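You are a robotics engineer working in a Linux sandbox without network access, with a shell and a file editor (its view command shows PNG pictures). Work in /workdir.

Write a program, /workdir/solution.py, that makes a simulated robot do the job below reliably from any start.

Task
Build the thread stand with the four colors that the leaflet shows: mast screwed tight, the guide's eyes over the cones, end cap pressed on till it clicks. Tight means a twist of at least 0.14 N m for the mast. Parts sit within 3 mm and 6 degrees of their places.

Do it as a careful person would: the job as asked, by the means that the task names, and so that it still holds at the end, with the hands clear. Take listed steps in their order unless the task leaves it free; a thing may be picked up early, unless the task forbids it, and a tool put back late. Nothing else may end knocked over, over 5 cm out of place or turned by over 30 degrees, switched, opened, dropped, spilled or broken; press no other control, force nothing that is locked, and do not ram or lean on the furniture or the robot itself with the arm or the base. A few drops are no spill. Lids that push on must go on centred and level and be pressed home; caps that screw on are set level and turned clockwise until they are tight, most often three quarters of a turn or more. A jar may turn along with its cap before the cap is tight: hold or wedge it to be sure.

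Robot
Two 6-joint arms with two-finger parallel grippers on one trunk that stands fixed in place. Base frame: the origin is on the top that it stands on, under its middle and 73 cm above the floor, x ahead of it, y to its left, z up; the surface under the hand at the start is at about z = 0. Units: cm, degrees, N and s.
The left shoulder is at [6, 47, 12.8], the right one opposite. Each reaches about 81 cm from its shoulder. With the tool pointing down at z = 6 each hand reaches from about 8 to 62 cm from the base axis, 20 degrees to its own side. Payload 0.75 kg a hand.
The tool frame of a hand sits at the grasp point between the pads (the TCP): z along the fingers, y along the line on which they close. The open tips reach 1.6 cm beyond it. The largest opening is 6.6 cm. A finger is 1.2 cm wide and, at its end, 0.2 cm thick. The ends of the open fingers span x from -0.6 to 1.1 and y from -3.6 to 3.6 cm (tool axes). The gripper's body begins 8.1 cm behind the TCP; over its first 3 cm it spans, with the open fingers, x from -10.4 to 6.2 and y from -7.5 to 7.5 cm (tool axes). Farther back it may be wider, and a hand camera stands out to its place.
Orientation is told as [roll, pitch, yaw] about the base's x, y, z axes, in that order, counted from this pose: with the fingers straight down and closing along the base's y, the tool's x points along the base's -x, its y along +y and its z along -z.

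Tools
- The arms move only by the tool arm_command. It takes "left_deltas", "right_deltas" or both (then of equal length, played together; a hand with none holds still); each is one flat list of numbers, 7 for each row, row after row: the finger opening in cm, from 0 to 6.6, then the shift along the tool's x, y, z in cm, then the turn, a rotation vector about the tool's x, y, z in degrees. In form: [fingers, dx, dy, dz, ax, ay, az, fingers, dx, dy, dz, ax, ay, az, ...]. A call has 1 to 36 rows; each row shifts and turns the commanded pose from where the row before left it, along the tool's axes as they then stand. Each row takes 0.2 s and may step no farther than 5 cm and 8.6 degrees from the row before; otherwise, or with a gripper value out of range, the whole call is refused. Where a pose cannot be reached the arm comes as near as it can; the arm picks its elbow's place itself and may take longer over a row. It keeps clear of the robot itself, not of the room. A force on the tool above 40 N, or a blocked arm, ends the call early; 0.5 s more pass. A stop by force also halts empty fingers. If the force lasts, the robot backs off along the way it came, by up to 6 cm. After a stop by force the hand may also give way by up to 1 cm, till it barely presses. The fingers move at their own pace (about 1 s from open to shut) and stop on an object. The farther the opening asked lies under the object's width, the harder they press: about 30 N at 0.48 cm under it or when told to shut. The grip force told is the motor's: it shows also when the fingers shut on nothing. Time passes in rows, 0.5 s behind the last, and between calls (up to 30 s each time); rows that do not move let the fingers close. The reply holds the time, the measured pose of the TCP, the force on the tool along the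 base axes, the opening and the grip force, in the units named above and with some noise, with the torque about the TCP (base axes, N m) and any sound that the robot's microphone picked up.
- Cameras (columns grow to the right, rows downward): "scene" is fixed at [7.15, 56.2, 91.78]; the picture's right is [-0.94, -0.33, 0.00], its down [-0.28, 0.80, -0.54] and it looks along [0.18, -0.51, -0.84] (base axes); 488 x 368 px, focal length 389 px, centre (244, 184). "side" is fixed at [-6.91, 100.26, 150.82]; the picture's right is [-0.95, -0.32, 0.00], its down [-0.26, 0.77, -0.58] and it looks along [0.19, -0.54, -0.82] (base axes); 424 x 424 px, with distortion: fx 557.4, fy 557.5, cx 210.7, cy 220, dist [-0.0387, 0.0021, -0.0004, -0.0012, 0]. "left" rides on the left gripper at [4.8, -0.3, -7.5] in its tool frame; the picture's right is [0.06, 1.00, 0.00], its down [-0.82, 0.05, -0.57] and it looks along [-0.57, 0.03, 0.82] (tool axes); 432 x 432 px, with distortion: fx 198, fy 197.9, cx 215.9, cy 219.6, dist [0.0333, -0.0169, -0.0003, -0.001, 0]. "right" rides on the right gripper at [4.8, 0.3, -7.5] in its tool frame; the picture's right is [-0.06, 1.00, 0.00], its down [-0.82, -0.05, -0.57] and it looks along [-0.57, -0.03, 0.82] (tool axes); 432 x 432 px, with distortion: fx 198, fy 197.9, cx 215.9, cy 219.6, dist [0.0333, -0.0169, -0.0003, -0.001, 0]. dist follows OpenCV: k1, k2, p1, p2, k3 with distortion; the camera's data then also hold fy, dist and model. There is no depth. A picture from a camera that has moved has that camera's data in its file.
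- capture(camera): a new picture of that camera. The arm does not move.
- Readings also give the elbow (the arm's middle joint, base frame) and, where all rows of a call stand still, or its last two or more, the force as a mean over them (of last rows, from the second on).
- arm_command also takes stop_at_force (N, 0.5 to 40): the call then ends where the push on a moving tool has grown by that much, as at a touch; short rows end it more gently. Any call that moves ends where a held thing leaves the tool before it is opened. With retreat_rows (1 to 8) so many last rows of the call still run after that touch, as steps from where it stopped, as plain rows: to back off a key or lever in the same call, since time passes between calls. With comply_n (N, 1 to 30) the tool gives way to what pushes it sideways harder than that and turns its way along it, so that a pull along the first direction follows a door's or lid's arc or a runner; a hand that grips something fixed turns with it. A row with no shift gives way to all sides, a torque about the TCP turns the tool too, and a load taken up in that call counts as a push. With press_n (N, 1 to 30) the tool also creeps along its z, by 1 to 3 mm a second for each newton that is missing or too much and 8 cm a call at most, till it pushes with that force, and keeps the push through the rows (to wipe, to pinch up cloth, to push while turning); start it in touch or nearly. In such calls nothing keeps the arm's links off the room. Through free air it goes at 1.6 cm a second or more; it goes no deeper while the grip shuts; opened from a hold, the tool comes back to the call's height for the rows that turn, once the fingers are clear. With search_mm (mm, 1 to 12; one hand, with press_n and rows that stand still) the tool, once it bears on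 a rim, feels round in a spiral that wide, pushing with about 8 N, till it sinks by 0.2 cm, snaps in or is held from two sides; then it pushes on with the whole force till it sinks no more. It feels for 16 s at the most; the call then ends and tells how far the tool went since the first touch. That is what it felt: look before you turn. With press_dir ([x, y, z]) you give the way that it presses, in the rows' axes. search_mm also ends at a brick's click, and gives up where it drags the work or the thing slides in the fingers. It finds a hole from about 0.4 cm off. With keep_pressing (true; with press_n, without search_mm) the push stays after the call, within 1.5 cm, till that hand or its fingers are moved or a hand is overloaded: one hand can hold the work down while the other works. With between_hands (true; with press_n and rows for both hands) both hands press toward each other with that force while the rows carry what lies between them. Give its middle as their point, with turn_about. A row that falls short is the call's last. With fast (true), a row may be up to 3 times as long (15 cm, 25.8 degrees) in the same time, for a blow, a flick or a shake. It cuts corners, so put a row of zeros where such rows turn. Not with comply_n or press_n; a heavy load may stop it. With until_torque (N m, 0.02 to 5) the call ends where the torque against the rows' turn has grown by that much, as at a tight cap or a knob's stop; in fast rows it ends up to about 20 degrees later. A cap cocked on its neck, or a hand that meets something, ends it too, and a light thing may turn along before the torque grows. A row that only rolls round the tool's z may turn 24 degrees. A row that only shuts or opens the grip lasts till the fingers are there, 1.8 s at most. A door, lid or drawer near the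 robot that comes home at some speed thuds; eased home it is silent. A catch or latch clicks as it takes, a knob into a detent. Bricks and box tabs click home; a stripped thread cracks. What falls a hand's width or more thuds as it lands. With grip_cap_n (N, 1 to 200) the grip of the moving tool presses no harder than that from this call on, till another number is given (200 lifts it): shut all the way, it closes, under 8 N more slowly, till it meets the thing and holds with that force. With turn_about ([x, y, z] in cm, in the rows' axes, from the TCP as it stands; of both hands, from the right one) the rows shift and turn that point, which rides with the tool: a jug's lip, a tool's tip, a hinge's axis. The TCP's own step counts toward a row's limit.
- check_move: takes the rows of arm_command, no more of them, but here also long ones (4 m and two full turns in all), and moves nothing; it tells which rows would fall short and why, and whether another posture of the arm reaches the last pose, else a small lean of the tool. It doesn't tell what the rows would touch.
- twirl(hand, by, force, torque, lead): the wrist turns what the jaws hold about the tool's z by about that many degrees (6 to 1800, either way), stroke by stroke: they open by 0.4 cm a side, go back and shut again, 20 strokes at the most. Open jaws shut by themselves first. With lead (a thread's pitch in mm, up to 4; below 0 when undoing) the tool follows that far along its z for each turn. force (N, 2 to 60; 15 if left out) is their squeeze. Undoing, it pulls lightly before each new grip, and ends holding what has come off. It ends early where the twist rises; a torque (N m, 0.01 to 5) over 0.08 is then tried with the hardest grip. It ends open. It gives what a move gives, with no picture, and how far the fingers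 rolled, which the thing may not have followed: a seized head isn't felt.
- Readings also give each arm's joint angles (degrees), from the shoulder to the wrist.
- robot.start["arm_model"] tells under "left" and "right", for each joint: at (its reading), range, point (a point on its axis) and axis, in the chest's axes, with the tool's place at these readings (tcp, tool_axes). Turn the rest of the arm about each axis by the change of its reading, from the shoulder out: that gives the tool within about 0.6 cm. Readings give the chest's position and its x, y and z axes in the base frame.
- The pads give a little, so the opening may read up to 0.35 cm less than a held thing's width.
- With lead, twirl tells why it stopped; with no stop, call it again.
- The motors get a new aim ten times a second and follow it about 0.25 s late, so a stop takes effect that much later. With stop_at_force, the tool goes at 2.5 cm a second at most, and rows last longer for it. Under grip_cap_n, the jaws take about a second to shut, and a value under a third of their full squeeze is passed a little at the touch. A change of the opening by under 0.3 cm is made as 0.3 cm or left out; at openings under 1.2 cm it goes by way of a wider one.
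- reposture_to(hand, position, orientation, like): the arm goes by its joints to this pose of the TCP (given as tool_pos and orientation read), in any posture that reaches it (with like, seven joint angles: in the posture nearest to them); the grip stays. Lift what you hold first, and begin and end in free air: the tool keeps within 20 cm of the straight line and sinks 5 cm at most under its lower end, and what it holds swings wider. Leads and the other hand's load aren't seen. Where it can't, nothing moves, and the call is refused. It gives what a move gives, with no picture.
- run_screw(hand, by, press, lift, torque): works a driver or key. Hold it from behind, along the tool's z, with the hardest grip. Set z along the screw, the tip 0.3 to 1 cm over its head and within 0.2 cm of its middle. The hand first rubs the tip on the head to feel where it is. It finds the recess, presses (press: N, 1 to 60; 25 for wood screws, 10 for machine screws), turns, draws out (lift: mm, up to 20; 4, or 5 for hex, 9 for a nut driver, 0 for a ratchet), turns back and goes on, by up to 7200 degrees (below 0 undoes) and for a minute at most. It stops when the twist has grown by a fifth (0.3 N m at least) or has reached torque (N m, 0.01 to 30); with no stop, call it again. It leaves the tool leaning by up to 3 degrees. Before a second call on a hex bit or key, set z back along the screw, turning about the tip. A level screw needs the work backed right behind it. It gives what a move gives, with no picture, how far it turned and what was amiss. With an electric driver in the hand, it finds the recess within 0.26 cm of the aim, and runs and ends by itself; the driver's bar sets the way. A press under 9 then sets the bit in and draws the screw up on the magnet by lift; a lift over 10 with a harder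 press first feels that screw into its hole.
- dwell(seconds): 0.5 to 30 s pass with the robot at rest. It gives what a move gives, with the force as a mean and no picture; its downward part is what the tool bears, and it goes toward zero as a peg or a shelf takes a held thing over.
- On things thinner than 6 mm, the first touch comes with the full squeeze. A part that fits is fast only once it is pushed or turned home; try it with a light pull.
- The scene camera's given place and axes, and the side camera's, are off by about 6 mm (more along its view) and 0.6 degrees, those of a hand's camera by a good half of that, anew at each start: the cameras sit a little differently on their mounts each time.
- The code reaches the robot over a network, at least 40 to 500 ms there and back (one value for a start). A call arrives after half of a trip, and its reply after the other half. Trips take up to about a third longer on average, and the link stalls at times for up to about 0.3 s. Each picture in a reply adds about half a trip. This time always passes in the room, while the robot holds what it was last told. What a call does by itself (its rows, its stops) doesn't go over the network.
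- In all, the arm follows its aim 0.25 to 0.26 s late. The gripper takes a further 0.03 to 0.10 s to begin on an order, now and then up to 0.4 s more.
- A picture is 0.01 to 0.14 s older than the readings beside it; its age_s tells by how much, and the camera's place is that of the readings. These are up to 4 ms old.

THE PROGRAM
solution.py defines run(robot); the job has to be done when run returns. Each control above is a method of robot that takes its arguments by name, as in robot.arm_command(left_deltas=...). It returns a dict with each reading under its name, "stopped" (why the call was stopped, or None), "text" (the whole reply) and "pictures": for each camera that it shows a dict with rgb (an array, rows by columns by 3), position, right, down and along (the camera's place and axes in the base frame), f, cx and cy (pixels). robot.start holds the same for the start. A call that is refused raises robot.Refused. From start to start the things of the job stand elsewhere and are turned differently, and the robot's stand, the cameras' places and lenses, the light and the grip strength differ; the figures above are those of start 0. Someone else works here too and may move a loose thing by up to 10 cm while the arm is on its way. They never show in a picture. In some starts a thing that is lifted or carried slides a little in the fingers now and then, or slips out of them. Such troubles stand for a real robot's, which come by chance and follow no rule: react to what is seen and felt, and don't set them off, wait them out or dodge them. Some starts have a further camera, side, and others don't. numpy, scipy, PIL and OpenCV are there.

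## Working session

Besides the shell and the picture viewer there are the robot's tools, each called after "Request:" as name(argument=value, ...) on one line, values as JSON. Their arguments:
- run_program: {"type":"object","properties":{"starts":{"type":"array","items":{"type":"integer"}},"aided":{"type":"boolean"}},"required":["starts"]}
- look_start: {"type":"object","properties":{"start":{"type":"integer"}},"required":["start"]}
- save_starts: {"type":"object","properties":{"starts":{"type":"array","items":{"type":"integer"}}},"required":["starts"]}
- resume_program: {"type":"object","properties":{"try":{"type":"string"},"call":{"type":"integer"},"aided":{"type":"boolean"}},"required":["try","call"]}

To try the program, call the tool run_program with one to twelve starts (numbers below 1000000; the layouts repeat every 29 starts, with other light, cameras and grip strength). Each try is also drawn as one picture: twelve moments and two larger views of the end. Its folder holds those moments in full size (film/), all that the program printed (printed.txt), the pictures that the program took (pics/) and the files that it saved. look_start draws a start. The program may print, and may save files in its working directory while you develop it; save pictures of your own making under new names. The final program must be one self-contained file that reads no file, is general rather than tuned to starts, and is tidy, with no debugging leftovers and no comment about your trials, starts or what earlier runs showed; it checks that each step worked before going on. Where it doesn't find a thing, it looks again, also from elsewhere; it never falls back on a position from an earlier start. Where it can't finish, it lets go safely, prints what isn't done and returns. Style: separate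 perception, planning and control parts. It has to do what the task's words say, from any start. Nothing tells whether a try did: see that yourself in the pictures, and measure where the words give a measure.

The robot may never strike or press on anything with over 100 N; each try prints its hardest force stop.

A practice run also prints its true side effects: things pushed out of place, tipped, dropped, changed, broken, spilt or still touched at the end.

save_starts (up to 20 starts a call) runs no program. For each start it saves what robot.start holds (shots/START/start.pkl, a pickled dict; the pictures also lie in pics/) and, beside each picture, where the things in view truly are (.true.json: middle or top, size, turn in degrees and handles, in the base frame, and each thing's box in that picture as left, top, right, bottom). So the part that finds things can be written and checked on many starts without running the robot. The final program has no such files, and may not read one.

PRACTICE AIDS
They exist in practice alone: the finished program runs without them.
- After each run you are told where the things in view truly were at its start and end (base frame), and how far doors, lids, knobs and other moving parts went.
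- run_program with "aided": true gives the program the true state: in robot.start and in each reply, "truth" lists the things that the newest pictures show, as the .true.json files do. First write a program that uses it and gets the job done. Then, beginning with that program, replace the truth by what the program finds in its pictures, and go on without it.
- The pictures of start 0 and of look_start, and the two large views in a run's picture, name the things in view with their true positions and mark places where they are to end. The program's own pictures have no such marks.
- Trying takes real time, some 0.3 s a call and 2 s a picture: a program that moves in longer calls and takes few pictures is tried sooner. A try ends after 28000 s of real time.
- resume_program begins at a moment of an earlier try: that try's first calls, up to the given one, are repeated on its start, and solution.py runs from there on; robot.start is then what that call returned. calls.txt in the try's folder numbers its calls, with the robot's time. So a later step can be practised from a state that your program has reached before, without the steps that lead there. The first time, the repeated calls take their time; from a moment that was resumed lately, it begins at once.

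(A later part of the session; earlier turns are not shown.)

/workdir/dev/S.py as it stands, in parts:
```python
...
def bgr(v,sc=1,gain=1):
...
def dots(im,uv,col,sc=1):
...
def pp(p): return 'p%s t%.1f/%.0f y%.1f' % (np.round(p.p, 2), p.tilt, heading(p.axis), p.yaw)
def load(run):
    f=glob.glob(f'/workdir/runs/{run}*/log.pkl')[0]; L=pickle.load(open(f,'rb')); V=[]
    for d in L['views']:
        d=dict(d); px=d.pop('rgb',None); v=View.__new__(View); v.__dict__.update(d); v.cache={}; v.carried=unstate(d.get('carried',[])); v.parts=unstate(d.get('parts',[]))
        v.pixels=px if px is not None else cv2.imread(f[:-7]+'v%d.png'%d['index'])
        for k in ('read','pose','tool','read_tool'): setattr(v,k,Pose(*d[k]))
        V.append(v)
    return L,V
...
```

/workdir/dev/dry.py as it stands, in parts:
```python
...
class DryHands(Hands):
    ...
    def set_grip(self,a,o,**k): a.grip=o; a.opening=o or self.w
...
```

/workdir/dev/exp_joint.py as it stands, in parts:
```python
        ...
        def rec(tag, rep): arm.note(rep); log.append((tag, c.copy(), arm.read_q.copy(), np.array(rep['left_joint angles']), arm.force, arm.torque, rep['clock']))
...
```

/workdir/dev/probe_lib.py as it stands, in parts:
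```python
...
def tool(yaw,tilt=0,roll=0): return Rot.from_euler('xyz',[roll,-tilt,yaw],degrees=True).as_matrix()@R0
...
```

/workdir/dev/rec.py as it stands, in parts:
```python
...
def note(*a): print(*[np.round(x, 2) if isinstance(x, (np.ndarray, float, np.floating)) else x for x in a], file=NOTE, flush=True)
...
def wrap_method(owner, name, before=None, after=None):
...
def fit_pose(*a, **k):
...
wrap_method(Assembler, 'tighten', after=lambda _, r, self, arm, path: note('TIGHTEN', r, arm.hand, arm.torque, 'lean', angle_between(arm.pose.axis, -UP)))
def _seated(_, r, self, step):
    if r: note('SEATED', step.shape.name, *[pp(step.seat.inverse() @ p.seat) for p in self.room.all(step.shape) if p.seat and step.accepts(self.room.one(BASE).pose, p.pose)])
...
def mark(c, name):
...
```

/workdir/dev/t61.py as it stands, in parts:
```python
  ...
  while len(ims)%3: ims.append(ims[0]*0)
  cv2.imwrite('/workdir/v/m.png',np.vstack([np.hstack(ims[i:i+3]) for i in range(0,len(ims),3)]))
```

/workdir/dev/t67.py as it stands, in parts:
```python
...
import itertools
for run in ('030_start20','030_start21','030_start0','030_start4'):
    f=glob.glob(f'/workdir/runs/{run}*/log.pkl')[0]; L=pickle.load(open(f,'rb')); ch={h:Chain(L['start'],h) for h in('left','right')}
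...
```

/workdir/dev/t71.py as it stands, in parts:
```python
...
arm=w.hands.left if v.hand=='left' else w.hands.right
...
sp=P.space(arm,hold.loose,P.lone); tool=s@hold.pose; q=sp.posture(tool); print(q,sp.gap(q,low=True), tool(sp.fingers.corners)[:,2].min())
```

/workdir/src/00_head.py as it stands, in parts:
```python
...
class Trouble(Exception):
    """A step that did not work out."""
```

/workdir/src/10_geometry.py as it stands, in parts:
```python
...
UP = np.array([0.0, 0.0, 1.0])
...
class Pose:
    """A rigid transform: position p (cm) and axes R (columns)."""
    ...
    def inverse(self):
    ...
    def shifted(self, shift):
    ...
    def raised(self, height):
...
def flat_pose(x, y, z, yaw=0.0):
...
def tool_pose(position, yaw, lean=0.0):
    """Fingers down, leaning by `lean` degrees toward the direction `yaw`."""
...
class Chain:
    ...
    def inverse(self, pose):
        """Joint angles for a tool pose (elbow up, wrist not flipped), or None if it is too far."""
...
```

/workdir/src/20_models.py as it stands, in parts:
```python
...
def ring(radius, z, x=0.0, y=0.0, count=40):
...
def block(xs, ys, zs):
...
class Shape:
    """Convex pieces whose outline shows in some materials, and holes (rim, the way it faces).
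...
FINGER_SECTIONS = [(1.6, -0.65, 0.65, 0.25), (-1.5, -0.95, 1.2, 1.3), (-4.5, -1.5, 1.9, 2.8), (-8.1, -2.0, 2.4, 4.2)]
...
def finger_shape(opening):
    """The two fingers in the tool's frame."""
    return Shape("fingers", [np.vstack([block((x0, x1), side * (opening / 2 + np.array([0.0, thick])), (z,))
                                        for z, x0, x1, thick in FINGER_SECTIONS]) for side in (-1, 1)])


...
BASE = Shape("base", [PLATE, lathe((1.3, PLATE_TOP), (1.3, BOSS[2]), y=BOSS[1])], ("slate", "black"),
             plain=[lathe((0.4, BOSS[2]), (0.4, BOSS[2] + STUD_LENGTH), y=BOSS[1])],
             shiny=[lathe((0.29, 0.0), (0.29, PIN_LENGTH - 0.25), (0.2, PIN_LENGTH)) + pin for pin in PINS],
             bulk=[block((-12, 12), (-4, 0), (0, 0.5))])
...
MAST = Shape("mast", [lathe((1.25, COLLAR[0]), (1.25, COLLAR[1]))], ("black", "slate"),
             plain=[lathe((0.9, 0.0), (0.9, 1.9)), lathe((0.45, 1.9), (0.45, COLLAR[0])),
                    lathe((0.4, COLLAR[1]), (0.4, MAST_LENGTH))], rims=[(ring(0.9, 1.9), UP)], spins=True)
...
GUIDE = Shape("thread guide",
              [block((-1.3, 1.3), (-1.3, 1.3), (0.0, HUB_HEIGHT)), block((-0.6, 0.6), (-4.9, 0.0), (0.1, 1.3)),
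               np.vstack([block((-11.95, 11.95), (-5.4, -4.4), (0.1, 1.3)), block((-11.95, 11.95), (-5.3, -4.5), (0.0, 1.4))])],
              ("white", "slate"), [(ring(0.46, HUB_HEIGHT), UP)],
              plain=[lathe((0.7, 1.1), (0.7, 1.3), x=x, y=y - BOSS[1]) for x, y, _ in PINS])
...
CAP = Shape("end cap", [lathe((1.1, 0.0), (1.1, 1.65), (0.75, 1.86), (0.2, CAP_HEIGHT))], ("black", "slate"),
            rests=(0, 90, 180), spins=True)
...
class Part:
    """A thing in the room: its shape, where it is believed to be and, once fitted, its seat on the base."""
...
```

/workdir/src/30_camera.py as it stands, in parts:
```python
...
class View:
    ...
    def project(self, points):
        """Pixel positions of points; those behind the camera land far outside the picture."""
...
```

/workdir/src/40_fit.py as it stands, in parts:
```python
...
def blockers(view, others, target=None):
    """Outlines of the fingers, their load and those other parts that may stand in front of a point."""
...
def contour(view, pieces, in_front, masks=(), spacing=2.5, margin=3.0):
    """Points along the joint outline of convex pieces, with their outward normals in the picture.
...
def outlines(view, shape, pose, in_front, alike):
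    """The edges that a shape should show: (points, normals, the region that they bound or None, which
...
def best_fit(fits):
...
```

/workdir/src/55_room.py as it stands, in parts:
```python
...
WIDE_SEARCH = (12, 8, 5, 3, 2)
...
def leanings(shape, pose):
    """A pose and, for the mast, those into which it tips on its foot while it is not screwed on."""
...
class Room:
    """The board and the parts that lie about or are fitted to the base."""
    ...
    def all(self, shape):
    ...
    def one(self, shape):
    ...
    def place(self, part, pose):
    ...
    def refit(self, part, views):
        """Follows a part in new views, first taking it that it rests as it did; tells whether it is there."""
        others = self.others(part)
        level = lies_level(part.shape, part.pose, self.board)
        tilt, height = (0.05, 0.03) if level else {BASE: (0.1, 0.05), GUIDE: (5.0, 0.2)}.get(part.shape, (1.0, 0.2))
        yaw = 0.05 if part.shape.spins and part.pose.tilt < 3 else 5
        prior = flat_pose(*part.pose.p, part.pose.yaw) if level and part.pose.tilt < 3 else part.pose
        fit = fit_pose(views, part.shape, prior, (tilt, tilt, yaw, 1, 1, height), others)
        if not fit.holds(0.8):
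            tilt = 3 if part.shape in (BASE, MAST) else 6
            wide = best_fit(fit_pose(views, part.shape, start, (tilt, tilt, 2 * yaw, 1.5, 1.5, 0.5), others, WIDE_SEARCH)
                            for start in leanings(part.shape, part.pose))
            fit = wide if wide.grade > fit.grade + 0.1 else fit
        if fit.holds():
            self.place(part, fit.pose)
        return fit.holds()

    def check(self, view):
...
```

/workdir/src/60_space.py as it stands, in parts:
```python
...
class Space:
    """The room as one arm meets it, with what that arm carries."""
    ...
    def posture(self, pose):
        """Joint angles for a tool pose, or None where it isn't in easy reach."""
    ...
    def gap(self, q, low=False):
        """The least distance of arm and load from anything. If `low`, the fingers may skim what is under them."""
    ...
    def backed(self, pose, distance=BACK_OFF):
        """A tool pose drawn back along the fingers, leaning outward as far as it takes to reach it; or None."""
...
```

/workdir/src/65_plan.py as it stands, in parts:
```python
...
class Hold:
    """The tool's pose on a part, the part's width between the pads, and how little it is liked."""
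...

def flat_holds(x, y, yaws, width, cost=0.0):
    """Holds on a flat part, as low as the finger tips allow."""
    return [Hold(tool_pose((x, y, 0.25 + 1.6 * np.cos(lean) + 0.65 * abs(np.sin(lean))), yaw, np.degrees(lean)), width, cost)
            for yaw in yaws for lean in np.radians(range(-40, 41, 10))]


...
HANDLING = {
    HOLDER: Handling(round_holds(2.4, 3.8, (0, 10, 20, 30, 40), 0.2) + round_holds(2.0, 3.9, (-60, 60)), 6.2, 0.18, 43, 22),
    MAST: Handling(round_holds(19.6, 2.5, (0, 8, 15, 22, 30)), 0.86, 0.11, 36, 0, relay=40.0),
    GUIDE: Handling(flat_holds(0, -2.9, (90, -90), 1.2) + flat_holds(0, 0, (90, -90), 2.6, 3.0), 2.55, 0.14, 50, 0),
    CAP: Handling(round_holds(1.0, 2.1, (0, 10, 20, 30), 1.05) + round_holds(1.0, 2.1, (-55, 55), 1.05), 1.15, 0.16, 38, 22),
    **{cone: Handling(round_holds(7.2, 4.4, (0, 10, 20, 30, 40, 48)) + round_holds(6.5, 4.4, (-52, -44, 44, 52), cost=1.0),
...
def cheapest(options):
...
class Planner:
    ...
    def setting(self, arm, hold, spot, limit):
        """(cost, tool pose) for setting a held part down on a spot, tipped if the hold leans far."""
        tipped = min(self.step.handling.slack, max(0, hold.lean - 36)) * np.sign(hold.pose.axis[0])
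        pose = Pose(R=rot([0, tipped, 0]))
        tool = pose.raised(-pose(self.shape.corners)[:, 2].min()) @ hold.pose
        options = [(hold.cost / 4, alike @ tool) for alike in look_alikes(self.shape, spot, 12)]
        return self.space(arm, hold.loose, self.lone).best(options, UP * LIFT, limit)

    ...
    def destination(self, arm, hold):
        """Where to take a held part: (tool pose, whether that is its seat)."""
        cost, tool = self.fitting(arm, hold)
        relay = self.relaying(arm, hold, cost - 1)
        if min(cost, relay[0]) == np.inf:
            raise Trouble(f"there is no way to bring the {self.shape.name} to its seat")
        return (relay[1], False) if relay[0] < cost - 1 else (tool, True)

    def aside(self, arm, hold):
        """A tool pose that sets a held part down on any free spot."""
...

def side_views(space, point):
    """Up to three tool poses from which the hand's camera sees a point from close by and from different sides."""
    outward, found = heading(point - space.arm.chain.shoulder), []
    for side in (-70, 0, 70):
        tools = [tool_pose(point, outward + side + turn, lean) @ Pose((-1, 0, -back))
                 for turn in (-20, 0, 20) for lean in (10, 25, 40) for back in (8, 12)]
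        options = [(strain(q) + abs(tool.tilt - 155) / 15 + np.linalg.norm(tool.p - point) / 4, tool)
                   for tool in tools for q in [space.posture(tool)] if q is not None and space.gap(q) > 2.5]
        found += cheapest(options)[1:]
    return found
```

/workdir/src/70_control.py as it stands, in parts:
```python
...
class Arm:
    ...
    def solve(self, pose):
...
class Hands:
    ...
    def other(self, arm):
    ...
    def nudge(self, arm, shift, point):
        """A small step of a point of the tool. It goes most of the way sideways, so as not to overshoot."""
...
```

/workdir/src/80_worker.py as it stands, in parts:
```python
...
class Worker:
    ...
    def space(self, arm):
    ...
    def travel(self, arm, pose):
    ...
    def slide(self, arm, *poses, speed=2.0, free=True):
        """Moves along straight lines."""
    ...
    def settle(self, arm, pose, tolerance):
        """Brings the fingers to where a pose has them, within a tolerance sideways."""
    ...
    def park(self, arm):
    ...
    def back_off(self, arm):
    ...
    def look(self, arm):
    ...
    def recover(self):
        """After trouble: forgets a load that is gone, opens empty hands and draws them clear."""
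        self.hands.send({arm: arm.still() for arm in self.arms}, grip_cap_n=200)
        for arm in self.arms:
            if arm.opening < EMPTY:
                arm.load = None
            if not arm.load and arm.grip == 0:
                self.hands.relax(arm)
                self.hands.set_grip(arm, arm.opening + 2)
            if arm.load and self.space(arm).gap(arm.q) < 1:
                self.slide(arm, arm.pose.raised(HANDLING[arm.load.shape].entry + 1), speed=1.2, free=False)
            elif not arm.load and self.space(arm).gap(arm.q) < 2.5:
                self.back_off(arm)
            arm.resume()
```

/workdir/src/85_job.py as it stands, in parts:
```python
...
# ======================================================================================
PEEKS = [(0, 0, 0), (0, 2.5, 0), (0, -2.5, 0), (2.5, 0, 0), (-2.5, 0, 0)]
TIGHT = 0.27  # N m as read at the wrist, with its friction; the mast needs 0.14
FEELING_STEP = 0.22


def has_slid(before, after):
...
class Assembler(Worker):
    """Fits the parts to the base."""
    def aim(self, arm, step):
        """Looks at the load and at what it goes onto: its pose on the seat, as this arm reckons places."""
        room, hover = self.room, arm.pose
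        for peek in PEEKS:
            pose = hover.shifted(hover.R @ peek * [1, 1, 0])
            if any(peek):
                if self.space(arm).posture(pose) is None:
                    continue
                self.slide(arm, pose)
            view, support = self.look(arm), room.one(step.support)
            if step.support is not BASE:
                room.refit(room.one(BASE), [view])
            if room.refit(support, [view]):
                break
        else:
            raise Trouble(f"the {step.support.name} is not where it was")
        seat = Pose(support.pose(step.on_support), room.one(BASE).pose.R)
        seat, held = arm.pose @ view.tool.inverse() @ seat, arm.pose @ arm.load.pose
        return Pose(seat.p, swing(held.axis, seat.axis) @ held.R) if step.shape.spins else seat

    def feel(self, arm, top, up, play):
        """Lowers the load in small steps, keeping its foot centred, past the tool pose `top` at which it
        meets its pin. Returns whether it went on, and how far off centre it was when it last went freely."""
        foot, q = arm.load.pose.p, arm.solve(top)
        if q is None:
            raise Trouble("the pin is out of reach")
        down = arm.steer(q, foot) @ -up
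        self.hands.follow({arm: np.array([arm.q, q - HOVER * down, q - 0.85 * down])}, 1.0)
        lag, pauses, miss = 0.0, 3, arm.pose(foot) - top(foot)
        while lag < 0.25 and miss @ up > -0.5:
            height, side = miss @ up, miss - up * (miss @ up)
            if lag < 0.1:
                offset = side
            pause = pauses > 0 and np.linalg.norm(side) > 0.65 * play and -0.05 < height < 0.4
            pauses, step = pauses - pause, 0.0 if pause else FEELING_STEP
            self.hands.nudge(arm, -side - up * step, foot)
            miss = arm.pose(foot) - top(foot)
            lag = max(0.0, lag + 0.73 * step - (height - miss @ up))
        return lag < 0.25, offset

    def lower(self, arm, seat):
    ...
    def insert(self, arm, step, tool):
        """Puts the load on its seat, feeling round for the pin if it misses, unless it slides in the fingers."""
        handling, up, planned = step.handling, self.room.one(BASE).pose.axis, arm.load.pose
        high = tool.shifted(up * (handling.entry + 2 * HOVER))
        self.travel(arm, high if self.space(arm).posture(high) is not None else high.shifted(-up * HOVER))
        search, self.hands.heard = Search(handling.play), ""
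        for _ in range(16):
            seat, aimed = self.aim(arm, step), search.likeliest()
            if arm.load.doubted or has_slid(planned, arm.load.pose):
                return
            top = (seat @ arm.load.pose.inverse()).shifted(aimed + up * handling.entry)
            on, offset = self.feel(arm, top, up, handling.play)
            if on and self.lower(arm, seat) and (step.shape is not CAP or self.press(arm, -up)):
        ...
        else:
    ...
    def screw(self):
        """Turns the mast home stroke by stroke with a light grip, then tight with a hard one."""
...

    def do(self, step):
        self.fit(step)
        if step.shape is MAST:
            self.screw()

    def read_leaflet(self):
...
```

```bash
cd /workdir/dev && cat > t77.py <<'EOF'
from S import *
ims=[]
L,V=load('030_start21')
for o in (1.08,2.48,3.3,3.8,5.2,6.6):
    W=[v for v in V if abs(v.opening-o)<.15 and v.hand==('right' if o in(1.08,3.3,6.6) else 'left')]
    if not W: W=[v for v in V if abs(v.opening-o)<.4]
    v=W[len(W)//2]; im=bgr(v,1.15,1.8)
    P,n=contour(v,[v.tool(p) for p in finger_shape(round(v.opening,1)).pieces],[],(),3); dots(im,v.project(P),(255,0,255),1.15)
    cv2.putText(im,'%s %.2f'%(v.hand,v.opening),(5,20),0,.7,(0,255,255),2); ims.append(im)
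cv2.imwrite('/workdir/v/m.png',np.vstack([np.hstack(ims[i:i+3]) for i in range(0,len(ims),3)]))
EOF
python3 t77.py
```

```text
(no output)
```

View /workdir/v/m.png

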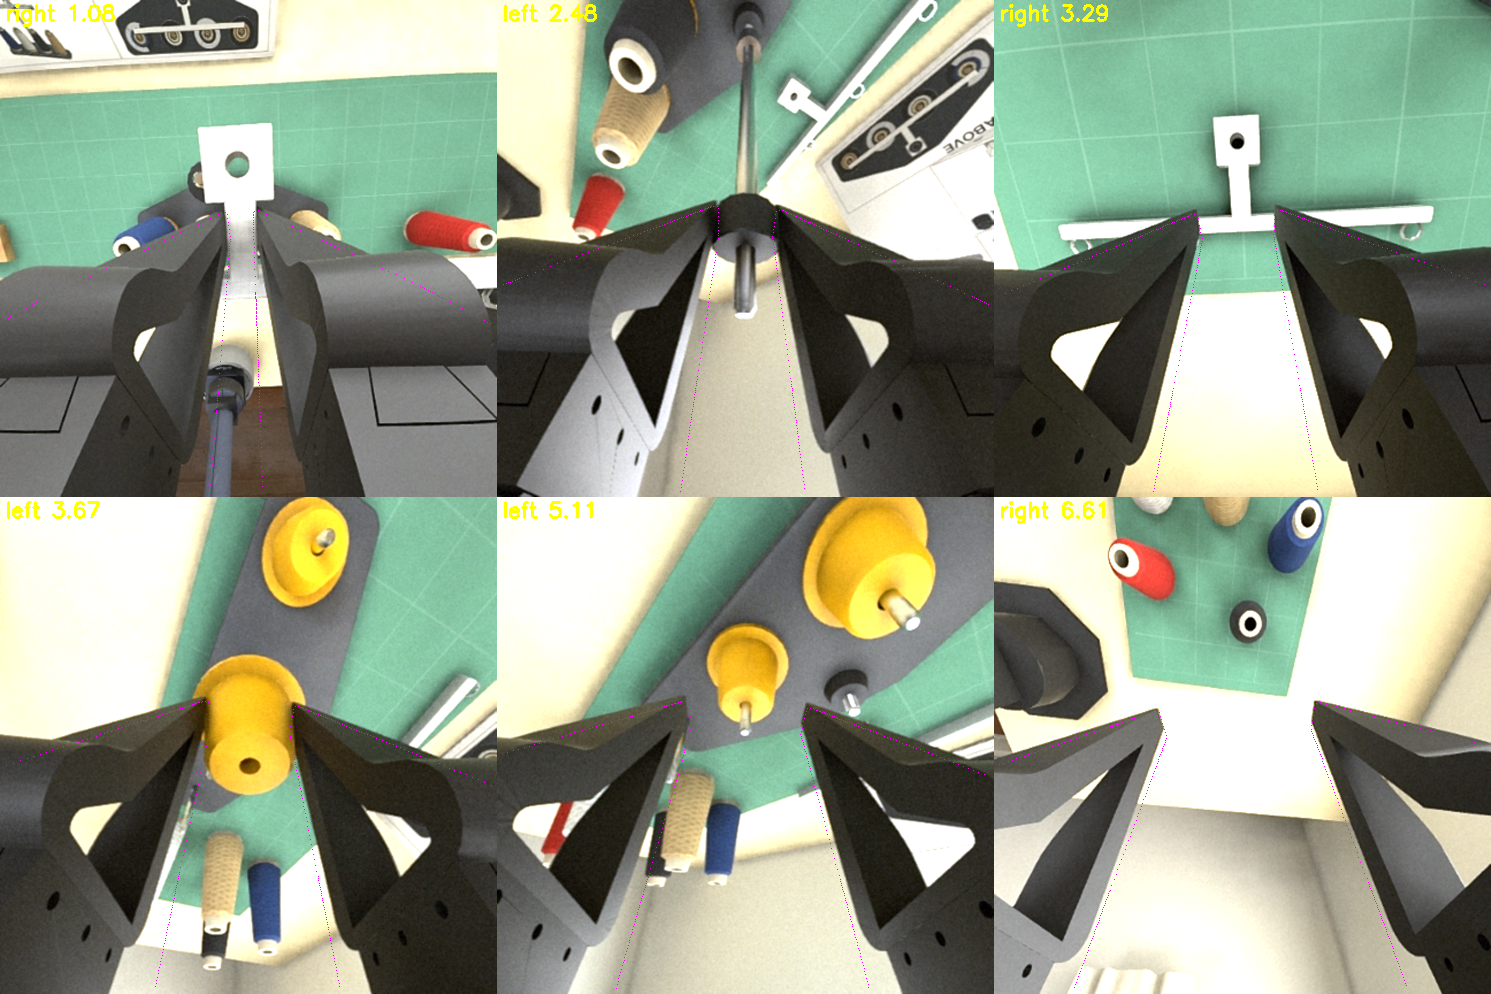

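```bash
cd /workdir && cp -r src src_old_030 && python3 - <<'EOF'
import re
def sub(f,a,b):
    s=open(f).read(); assert s.count(a)==1,(f,a,s.count(a)); open(f,'w').write(s.replace(a,b))
sub('src/20_models.py','''    """The two fingers in the tool's frame."""
    return Shape("fingers", [np.vstack([block((x0, x1), side * (opening / 2 + np.array([0.0, thick])), (z,))
                                        for z, x0, x1, thick in FINGER_SECTIONS]) for side in (-1, 1)])
''','''    """The two fingers and their carriages in the tool's frame."""
    blade = np.vstack([block((x0, x1), (0.0, thick), (z,)) for z, x0, x1, thick in FINGER_SECTIONS])
    carriage = block((-1.0, 2.95), (1.3, 3.1), (-8.1, -5.0))
    return Shape("fingers", [(piece + [0, opening / 2, 0]) * [1, side, 1] for piece in (blade, carriage) for side in (-1, 1)])
''')
sub('src/65_plan.py','''        tool = pose.raised(-pose(self.shape.corners)[:, 2].min()) @ hold.pose
''','''        tips = (pose @ hold.pose)(finger_shape(round(hold.loose, 1)).corners)
        tool = pose.raised(-min(pose(self.shape.corners)[:, 2].min(), tips[:, 2].min() - 0.1)) @ hold.pose
''')
sub('src/65_plan.py','''        if min(cost, relay[0]) == np.inf:
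            raise Trouble(f"there is no way to bring the {self.shape.name} to its seat")
''','''        if min(cost, relay[0]) == np.inf:
            return self.aside(arm, hold), False
''')
open('src/65_plan.py','a').write('''

def peeks(space, view, part):
    """Shifts of the hand after which a part shows well past the fingers and their load, the best first."""
    def cost(shift):
        edges = outlines(view, part.shape, part.pose.shifted(-shift), in_front, [])
        return np.linalg.norm(shift) - min(sum(len(points) for points, *_ in edges), 42) / 3

    def free(shift):
        ways = [space.posture(view.tool.shifted(shift * share)) for share in (0.5, 1.0)]
        return not shift.any() or all(q is not None and space.gap(q) > 0.8 for q in ways)

    in_front = blockers(view, [])
    shifts = np.vstack([np.zeros(3)] + [ring(reach, 0.0, count=8) for reach in (2.0, 4.0, 6.0)])
    return itertools.islice(filter(free, sorted(shifts, key=cost)), 5)
''')
sub('src/85_job.py','''PEEKS = [(0, 0, 0), (0, 2.5, 0), (0, -2.5, 0), (2.5, 0, 0), (-2.5, 0, 0)]
''','')
sub('src/85_job.py','''        room, hover = self.room, arm.pose
        for peek in PEEKS:
            pose = hover.shifted(hover.R @ peek * [1, 1, 0])
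            if any(peek):
                if self.space(arm).posture(pose) is None:
                    continue
                self.slide(arm, pose)
            view, support = self.look(arm), room.one(step.support)
            if step.support is not BASE:
''','''        room, hover, view, support = self.room, arm.pose, self.look(arm), self.room.one(step.support)
        for turn, shift in enumerate(peeks(self.space(arm), view, support)):
            if turn or shift.any():
                self.slide(arm, hover, hover.shifted(shift))
                view = self.look(arm)
            if step.support is not BASE:
''')
sub('src/85_job.py','''q - 0.85 * down])}, 1.0)
        lag, pauses, miss = 0.0, 3, arm.pose(foot) - top(foot)
        while lag < 0.25 and miss @ up > -0.5:
            height, side = miss @ up, miss - up * (miss @ up)
            if lag < 0.1:
                offset = side
            pause = pauses > 0 and np.linalg.norm(side) > 0.65 * play and -0.05 < height < 0.4
            pauses, step = pauses - pause, 0.0 if pause else FEELING_STEP
            self.hands.nudge(arm, -side - up * step, foot)
            miss = arm.pose(foot) - top(foot)
            lag = max(0.0, lag + 0.73 * step - (height - miss @ up))
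        return lag < 0.25, offset
''','''q - 1.0 * down])}, 1.0)
        lag, pauses, miss = 0.0, 5, arm.pose(foot) - top(foot)
        while lag < (0.25 if miss @ up < 0.12 else 0.7) and miss @ up > -0.5:
            height, side = miss @ up, miss - up * (miss @ up)
            if lag < 0.1 or height > 0.12:
                offset = side
            pause = pauses > 0 and np.linalg.norm(side) > 0.65 * play and 0.02 < height < 0.4
            pauses, step = pauses - pause, 0.0 if pause else FEELING_STEP
            self.hands.nudge(arm, -side - up * step, foot)
            miss = arm.pose(foot) - top(foot)
            sunk = height - miss @ up
            lag = 0.0 if sunk > 0.6 * FEELING_STEP else max(0.0, lag + 0.73 * step - sunk)
        return miss @ up <= -0.5, offset
''')
sub('src/85_job.py','for _ in range(16):','for _ in range(20):')
sub('src/80_worker.py','''            if arm.load and self.space(arm).gap(arm.q) < 1:
                self.slide(arm, arm.pose.raised(HANDLING[arm.load.shape].entry + 1), speed=1.2, free=False)
''','''            if arm.load and self.space(arm).gap(arm.q) < 1:
                poses = [arm.pose.raised(height) for height in np.arange(0, HANDLING[arm.load.shape].entry + 1.5, 0.5)]
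                self.slide(arm, [pose for pose in poses if arm.solve(pose) is not None][-1], speed=1.2, free=False)
''')
EOF
cd dev && python3 t77.py && python3 t71.py 030_start14 step9 80 && cat > t78.py <<'EOF'
from S import *
for a in sys.argv[1:]:
    run,i=a.split(':'); L,V=load(run); m=L['marks']['step9'][1]
    class R: start=L['start']
    w=Assembler(R); cal=w.hands.calibration; cal.x,cal.mean,cal.info=m['cal']
    v=V[int(i)]; w.room.parts=v.parts; arm=w.hands.left if v.hand=='left' else w.hands.right
    arm.load=Part(GUIDE,v.tool.inverse()@v.carried[0].pose); sp=Space(w.room,arm,v.opening,arm.load); part=w.room.one(MAST)
    t0=time.time(); P=list(peeks(sp,v,part)); print(a,'%.2fs'%(time.time()-t0),'gap %.1f'%sp.gap(arm.solve(v.tool)),[(s[:2].round(1).tolist(),sum(len(e[0]) for e in outlines(v,MAST,part.pose.shifted(-s),blockers(v,[]),[]))) for s in [np.zeros(3)]+P])
    ld=Part(GUIDE,arm.load.pose); f=fit_pose([v],GUIDE,v.carried[0].pose,(3,3,3,.3,.3,.3),v.parts) if not setattr(v,'carried',[]) else 0; print(f.share,f.count)
EOF
sed -i 's/f=fit_pose(\[v\],GUIDE,v.carried\[0\].pose/pz=v.carried[0].pose; v.carried=[]; f=fit_pose([v],GUIDE,pz/; s/ if not setattr(v,.carried.,\[\]) else 0//' t78.py; python3 t78.py 030_start21:126 030_start7:73 030_start0:73 030_start4:93 030_start2:73
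```

```text
p[-0.05 -2.86  1.6 ] t178.4/142 y89.5 1.5516741048708096 1.08
125 17
(np.float64(0.11335884114668449), <S.Pose object at 0x7f5b07034c50>)
[35.83 23.11 98.23 -0.47 60.2  36.58] -0.046112824846064604 0.853854662854975
030_start21:126 0.08s gap 3.0 [([0.0, 0.0], 0), ([-6.0, 0.0], 43), ([-0.0, -6.0], 45), ([-4.2, -4.2], 41), ([-0.0, -4.0], 31), ([-4.0, 0.0], 27)]
0.8372093023255814 108
030_start7:73 0.07s gap 3.3 [([0.0, 0.0], 8), ([1.4, 1.4], 18), ([0.0, 6.0], 27), ([0.0, 0.0], 8), ([0.0, 4.0], 19), ([2.8, 2.8], 13)]
0.8844221105527639 176
030_start0:73 0.06s gap 3.4 [([0.0, 0.0], 31), ([-2.0, 0.0], 40), ([-1.4, -1.4], 39), ([1.4, -1.4], 38), ([0.0, 0.0], 31), ([-4.0, 0.0], 67)]
0.91 182
030_start4:93 0.07s gap 1.4 [([0.0, 0.0], 29), ([2.0, 0.0], 52), ([1.4, 1.4], 51), ([4.0, 0.0], 65), ([2.8, 2.8], 61), ([0.0, 4.0], 42)]
0.3224043715846995 59
030_start2:73 0.10s gap -0.7 [([0.0, 0.0], 0), ([0.0, 0.0], 0), ([4.2, -4.2], 0)]
0.008620689655172414 2
```

View /workdir/v/m.png

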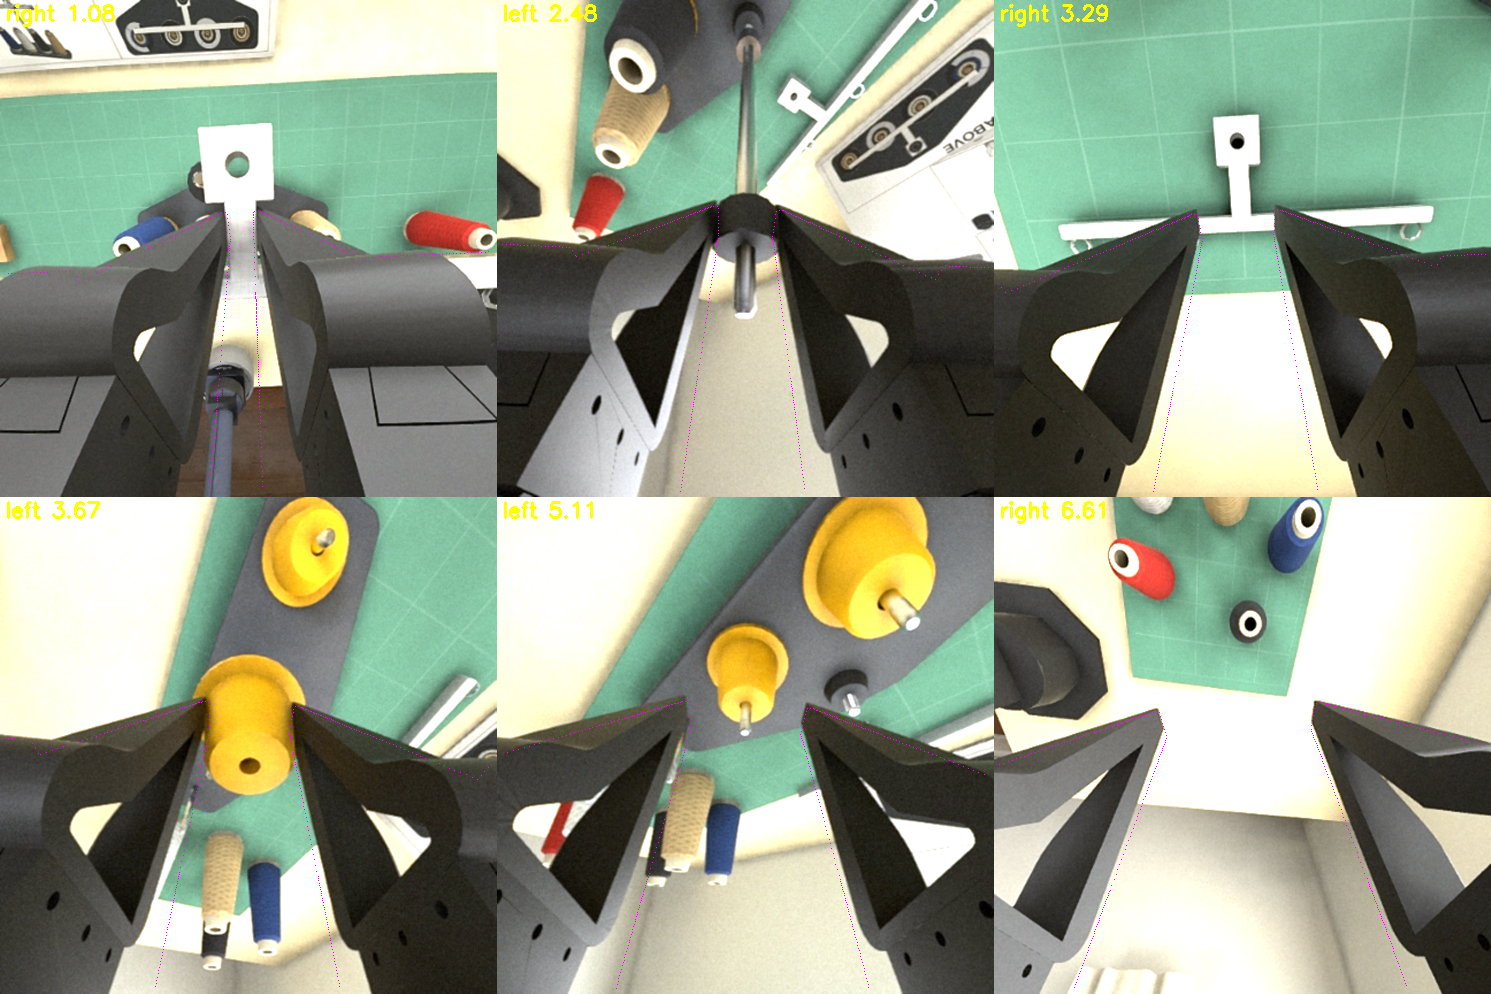

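```bash
cd /workdir/dev && sed -n '/^STEP 9/,/^STEP 10/p' ../runs/030_start4/note.txt | grep " load\|INSERT\|AIMED" | cut -c1-150 | head -24;  sed -n '/^STEP 9/,/^SURVEY/p' ../runs/030_start7/note.txt | grep " load\|INSERT\|PICK" | cut -c1-150; python3 t61.py 030_start4:90,93,101 030_start2:72,73 030_start7:74
```

```text
 load v86 slid [-0.    0.04  0.11] turned [-0.14 -1.14  0.07] 0.96/223   g1.08
 load v87 slid [ 0.02 -0.01  0.05] turned [-0.05  0.15  0.12] 0.97/228   g1.08
 load v90 slid [-0.01  0.05  0.09] turned [ 0.54 -0.73  0.88] 0.58/108 WIDE  g1.12
INSERT left q [ 80.  31.  49. -41. 100.  85.]
 load v91 slid [ 0. -0.  0.] turned [-0. -0.  0.] 0.38/59 WIDE LOST g1.12
 load v92 slid [ 0. -0.  0.] turned [-0. -0.  0.] 0.37/46 WIDE LOST g1.12
AIMED [ 0.   -0.04  0.  ]
 load v93 slid [ 0. -0.  0.] turned [-0. -0.  0.] 0.41/52 WIDE LOST g1.08
 load v94 slid [ 0. -0.  0.] turned [-0. -0.  0.] 0.41/51 WIDE LOST g1.08
AIMED [-0.08  0.08  0.  ]
 load v95 slid [ 0. -0.  0.] turned [-0. -0.  0.] 0.41/51 WIDE LOST g1.08
AIMED [ 0.12 -0.04  0.  ]
 load v96 slid [ 0. -0.  0.] turned [-0. -0.  0.] 0.41/58 WIDE LOST g1.08
AIMED [0.12 0.   0.  ]
 load v97 slid [ 0. -0.  0.] turned [-0. -0.  0.] 0.40/57 WIDE LOST g1.08
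AIMED [0.16 0.04 0.  ]
 load v98 slid [ 0. -0.  0.] turned [-0. -0.  0.] 0.40/62 WIDE LOST g1.08
AIMED [-0.12  0.12  0.  ]
 load v99 slid [ 0. -0.  0.] turned [-0. -0.  0.] 0.41/53 WIDE LOST g1.08
AIMED [-0.08  0.16  0.  ]
 load v100 slid [ 0. -0.  0.] turned [-0. -0.  0.] 0.37/56 WIDE LOST g1.08
AIMED [0.16 0.08 0.  ]
 load v101 slid [ 0. -0.  0.] turned [-0. -0.  0.] 0.47/68 WIDE LOST g1.08
PICK thread guide left lean 30 p[41.97 22.75  0.91] t0.0/-163 y90.2 q [  28.   41.   71.   14.   95. -154.]
 load v72 slid [ 0.02 -0.03  0.02] turned [ 0.5  -1.25  0.1 ] 0.96/189   g2.51
INSERT left q [ 65.  28.  50.  26.  93. -72.]
 load v73 slid [ 0.05 -0.04  0.15] turned [ 0.16  0.14 -0.17] 0.88/176   g2.51
 load v74 slid [ 0.05 -0.1   0.06] turned [ 0.42  0.07 -0.06] 0.88/175   g2.51
 load v75 slid [-0.1   0.04 -0.23] turned [-0.39 -0.18  0.2 ] 0.81/160   g2.51
```

View /workdir/v/m.png

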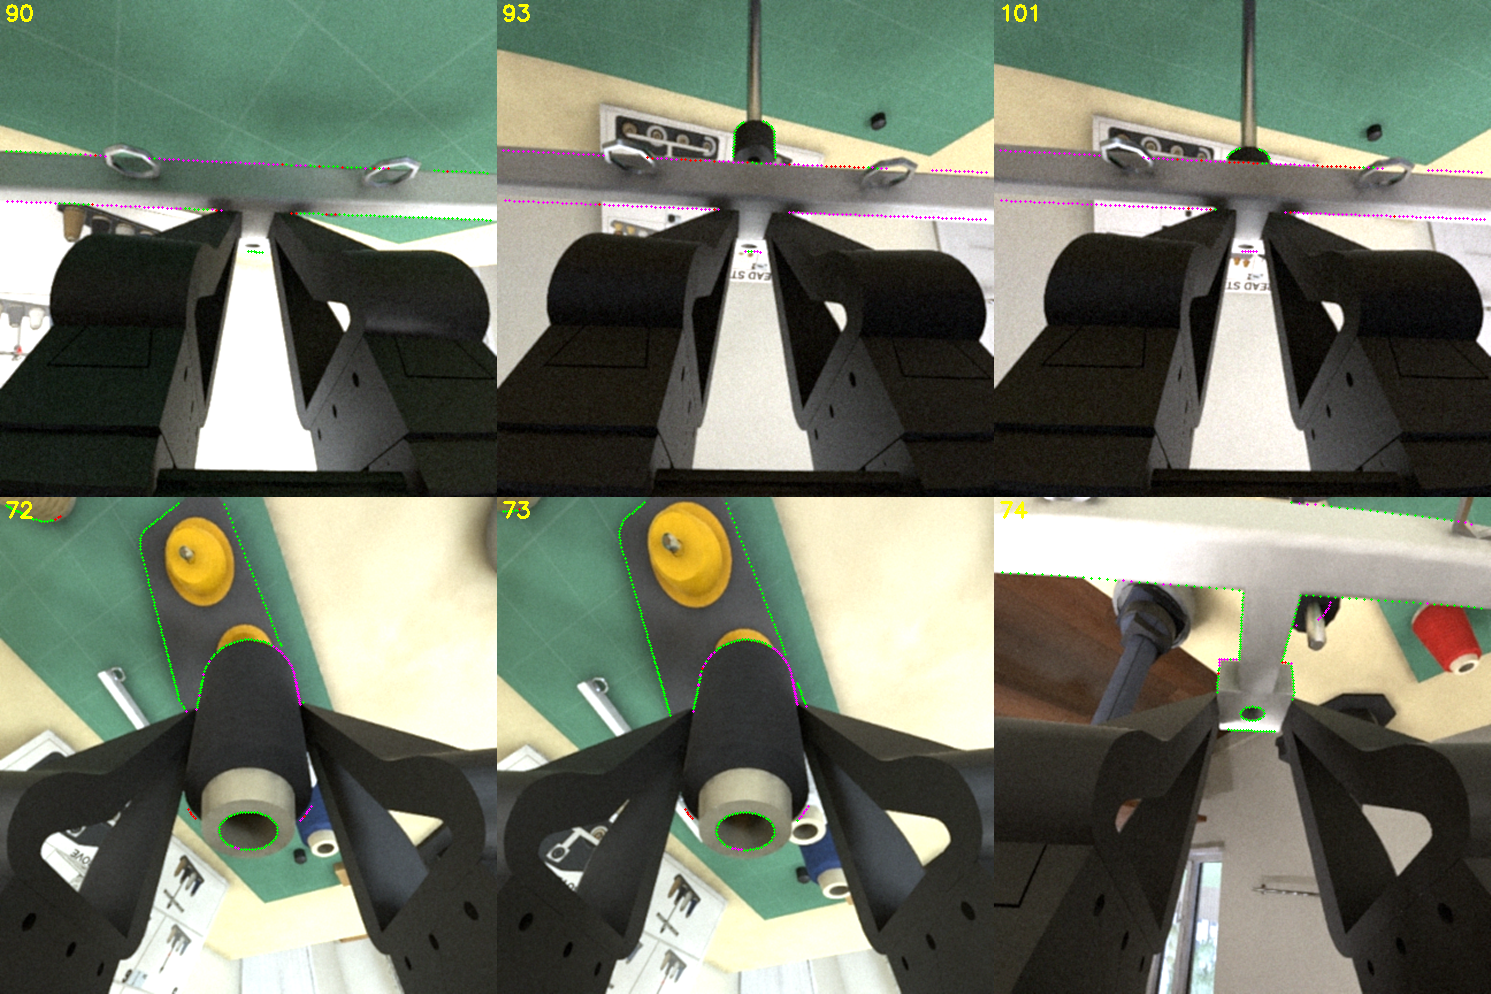

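```bash
cd /workdir && python3 - <<'EOF'
def sub(f,a,b):
    s=open(f).read(); assert s.count(a)==1,(f,a,s.count(a)); open(f,'w').write(s.replace(a,b))
sub('src/65_plan.py','''def flat_holds(x, y, yaws, width, cost=0.0):
    """Holds on a flat part, as low as the finger tips allow."""
    return [Hold(tool_pose((x, y, 0.25 + 1.6 * np.cos(lean) + 0.65 * abs(np.sin(lean))), yaw, np.degrees(lean)), width, cost)
            for yaw in yaws for lean in np.radians(range(-40, 41, 10))]
''','''def guide_holds(y, width, cost=0.0):
    """Holds across the guide's stem or hub, as low as the finger tips allow. The camera should look
    at it steeply and from the hub's side, or else the bar hides much."""
    holds = []
    for yaw, lean in itertools.product((90, -90), np.radians(range(-40, 41, 10))):
        pose = tool_pose((0, y, 0.25 + 1.6 * np.cos(lean) + 0.65 * abs(np.sin(lean))), yaw, np.degrees(lean))
        flatness = max(0, np.degrees(lean) - 10) / 12
        holds.append(Hold(pose, width, cost + flatness ** 2 + (1 + flatness) * (yaw == 90)))
    return holds
''')
sub('src/65_plan.py','flat_holds(0, -2.9, (90, -90), 1.2) + flat_holds(0, 0, (90, -90), 2.6, 3.0)','guide_holds(-2.9, 1.2) + guide_holds(0.0, 2.6, 3.0)')
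sub('src/65_plan.py','''    shifts = np.vstack([np.zeros(3)] + [ring(reach, 0.0, count=8) for reach in (2.0, 4.0, 6.0)])
''','''    reaches = (2.0, 4.0) if cost(np.zeros(3)) <= -14 else (1.5, 3.0, 4.5, 6.0, 8.0)
    shifts = np.vstack([np.zeros(3)] + [ring(reach, 0.0, count=int(3 * reach)) for reach in reaches])
''')
sub('src/55_room.py','''        if not fit.holds(0.8):
            tilt = 3 if part.shape in (BASE, MAST) else 6
            wide = best_fit(fit_pose(views, part.shape, start, (tilt, tilt, 2 * yaw, 1.5, 1.5, 0.5), others, WIDE_SEARCH)
                            for start in leanings(part.shape, part.pose))
            fit = wide if wide.grade > fit.grade + 0.1 else fit
        if fit.holds():
            self.place(part, fit.pose)
        return fit.holds()
''','''        if not fit.holds(0.8, 15):
            tilt = 3 if part.shape in (BASE, MAST) else 6
            wide = best_fit(fit_pose(views, part.shape, start, (tilt, tilt, 2 * yaw, 1.5, 1.5, 0.5), others, WIDE_SEARCH)
                            for start in leanings(part.shape, part.pose))
            fit = wide if wide.grade > fit.grade + 0.1 else fit
            if not fit.holds():
                return False
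        self.place(part, fit.pose)
        return True
''')
sub('dev/S.py',"runs/{run}*/log.pkl","runs/{run}/log.pkl")
EOF
cd dev; python3 - <<'EOF'
from S import *
for h in HANDLING[GUIDE].holds[:18]: print(round(h.lean),h.pose([4.8,0,-7.5]),round(h.cost,1),end=' | ')
EOF
echo; python3 t78.py 030_start21:126 030_start7:73 030_start2:73
```

```text
40 [ 0.   -1.76 10.72] 8.1 | 30 [-0.   -3.31 10.86] 5.0 | 20 [-0.   -4.85 10.67] 2.8 | 10 [-0.   -6.32 10.16] 1.4 | 0 [-0.   -7.7   9.35] 1.0 | 10 [-0.   -8.93  8.49] 1.4 | 20 [-0.   -9.98  7.38] 4.3 | 30 [ -0.   -10.81   6.06] 9.4 | 40 [ -0.   -11.4    4.55] 16.9 | 40 [ 0.   -4.04 10.72] 7.1 | 30 [-0.   -2.49 10.86] 4.0 | 20 [-0.   -0.95 10.67] 1.8 | 10 [-0.    0.52 10.16] 0.4 | 0 [-0.    1.9   9.35] 0.0 | 10 [-0.    3.13  8.49] 0.4 | 20 [-0.    4.18  7.38] 2.5 | 30 [-0.    5.01  6.06] 6.8 | 40 [-0.    5.6   4.55] 13.4 | 
030_start21:126 0.16s gap 3.0 [([0.0, 0.0], 0), ([-5.6, 2.1], 44), ([-6.0, 0.0], 43), ([-5.6, -2.1], 44), ([-4.6, -3.9], 42), ([-1.0, -5.9], 45)]
0.8372093023255814 108
030_start7:73 0.14s gap 3.3 [([0.0, 0.0], 8), ([-1.0, 5.9], 40), ([-2.1, 7.7], 38), ([2.3, 1.9], 20), ([0.0, 8.0], 35), ([-3.0, 5.2], 26)]
0.8844221105527639 176
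030_start2:73 0.06s gap 3.3 [([0.0, 0.0], 54), ([0.0, 0.0], 54), ([-1.0, 1.7], 60), ([-2.0, 0.0], 68), ([-1.0, -1.7], 54), ([1.0, -1.7], 62)]
0.8528138528138528 197
```

```bash
cd /workdir/dev; cat > t79.py <<'EOF'
from S import *
for run in sys.argv[1:]:
    L,V=load(run); m=L['marks']['step10'][1]; room=Room.__new__(Room); room.calibration=type('C',(),{'board':Pose(*V[-1].board)})
    out=[]
    for v in V[-6:]:
        room.parts=v.parts; g=room.one(GUIDE); b=room.one(BASE)
        if np.linalg.norm(v.pose.p-g.pose.p)>20: continue
        ok=room.refit(g,[v]); room.refit(b,[v]); out.append('v%d %s %s'%(v.index,ok,pp(b.pose.inverse()@g.pose)))
    print(run,*out,sep='\n   ')
EOF
python3 t79.py 030_start0 030_start2 030_start16 030_start20 030_start4
```

```text
030_start0
   v81 True p[ 0.55  3.44 22.78] t4.9/-82 y-0.7
   v82 True p[ 0.41  3.43 22.74] t4.6/-85 y-0.7
   v83 True p[ 0.42  3.53 22.73] t1.3/-29 y0.0
030_start2
   v81 True p[ 0.05  3.6  22.58] t4.1/-104 y0.8
   v82 True p[-0.02  3.67 22.64] t2.4/-124 y1.0
   v83 True p[-0.02  3.6  22.63] t3.6/-101 y0.8
   v84 True p[-0.01  3.52 22.49] t1.4/105 y-0.0
030_start16
   v88 True p[ 0.08  3.66 22.66] t4.0/-78 y-0.8
   v89 True p[ 0.08  3.62 22.7 ] t4.4/-67 y-1.5
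   v90 True p[ 0.08  3.58 22.54] t2.3/16 y-0.3
030_start20
   v129 True p[-0.01  3.76 22.91] t5.1/-92 y1.5
   v130 True p[-0.07  3.75 22.92] t4.9/-91 y1.4
   v131 True p[-0.14  3.75 22.92] t5.4/-84 y1.2
   v132 True p[-0.19  3.71 22.85] t1.0/-91 y2.7
030_start4
   v108 True p[ 0.09  3.77 22.91] t4.7/-75 y0.1
   v109 True p[ 0.02  3.77 22.91] t4.9/-73 y0.1
   v110 True p[ 0.04  3.73 22.84] t1.3/-37 y-0.5
```

```bash
cd /workdir && python3 - <<'EOF'
def sub(f,a,b):
    s=open(f).read(); assert s.count(a)==1,(f,a,s.count(a)); open(f,'w').write(s.replace(a,b))
sub('src/65_plan.py','''def side_views(space, point):''','''def bar_plan(room, arms, guide):
    """The arm and the hold that best grip the fitted guide near an end of its bar: (arm, hold)."""
    holds = [Hold(tool_pose((x, -4.9, 1.2), yaw, lean), 1.0)
             for x in (-8.5, 8.5) for yaw in (0, 180) for lean in range(-30, 31, 15)]
    spaces = [Space(room, arm, holds[0].wide, ignore=guide) for arm in arms]
    best = cheapest((space.best([(hold.cost, guide.pose @ hold.pose)], UP)[0], space.arm, hold)
                    for space in spaces for hold in holds)
    if best[0] == np.inf:
        raise Trouble("no hand can reach the guide's bar")
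    return best[1:]


def side_views(space, point):''')
sub('src/85_job.py','''    def do(self, step):
        self.fit(step)
        if step.shape is MAST:
            self.screw()
''','''    def align_guide(self):
        """Checks that the guide's eyes are over the cones. If not, the fingers shut where its bar should be."""
        room, hands = self.room, self.hands
        guide, base = room.one(GUIDE), room.one(BASE)
        arm, hold = bar_plan(room, self.arms, guide)
        self.park(hands.other(arm))
        arm.grip = hold.wide
        self.travel(arm, self.space(arm).backed(guide.pose @ hold.pose))
        for tolerance in (ALIGNED, ALIGNED, ALIGNED, 2 * ALIGNED):
            view = self.look(arm)
            room.refit(base, [view])
            if not room.refit(guide, [view]):
                raise Trouble("the thread guide is not where it was")
            if abs(guide.seat.yaw) < tolerance:
                return
            tool = arm.pose @ view.tool.inverse() @ guide.pose @ flat_pose(0, 0, 0, -guide.seat.yaw) @ hold.pose
            self.slide(arm, tool)
            self.settle(arm, tool, 0.1)
            hands.set_grip(arm, 0, grip_cap_n=8)
            hands.set_grip(arm, hold.wide, grip_cap_n=200)
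            self.back_off(arm)
        raise Trouble("the guide's eyes are not over the cones")

    def do(self, step):
        self.fit(step)
        if step.shape is MAST:
            self.screw()
        elif step.shape is CAP:
            self.align_guide()
''')
sub('src/85_job.py','''FEELING_STEP = 0.22
''','''FEELING_STEP = 0.22
ALIGNED = 1.6  # degrees between the guide's bar and the row of cones
''')
sub('dev/rec.py',"def _seated(","wrap_method(Assembler, 'align_guide', lambda self: (mark(self, 'align'), note('ALIGN')), lambda _, r, self: note('ALIGNED', pp(self.room.one(GUIDE).seat)))\ndef _seated(")
EOF
cat dev/build.py; python3 dev/build.py --state 030_start20:insert10 dev/rec.py
```

```text
import glob,sys,pickle,base64
def text(extra=(),pre=''):
    t='\n\n'.join(open(f).read().rstrip('\n')+'\n' for f in sorted(glob.glob('/workdir/src/*.py'))+list(extra)).replace('\n\n\n\n','\n\n\n')
    return t+pre
if __name__=='__main__':
    a=sys.argv[1:]; pre=''
    if a and a[0]=='--state':
        run,name=a[1].split(':'); a=a[2:]
        L=pickle.load(open(glob.glob(f'/workdir/runs/{run}*/log.pkl')[0],'rb')); n,s=L['marks'][name]
        pre='\nimport base64\nRESUME=(%d,%r,pickle.loads(base64.b64decode(%r)))\n'%(n,name,base64.b64encode(pickle.dumps(s)).decode()); print('resume call',n, list(L['marks']))
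    open('/workdir/solution.py','w').write(text(a,pre))
resume call 619 ['step0', 'insert0', 'step1', 'insert1', 'step2', 'insert2', 'step3', 'insert3', 'step4', 'insert4', 'step5', 'insert5', 'step6', 'insert6', 'step7', 'insert7', 'step8', 'insert8', 'screw', 'step9', 'insert9', 'step10', 'insert10']
```

```bash
cd /workdir && sed -i 's#runs/{run}\*/log.pkl#runs/{run}/log.pkl#' dev/build.py && echo "ALIGNED = 0.5" >> solution.py
```

```text
(no output)
```

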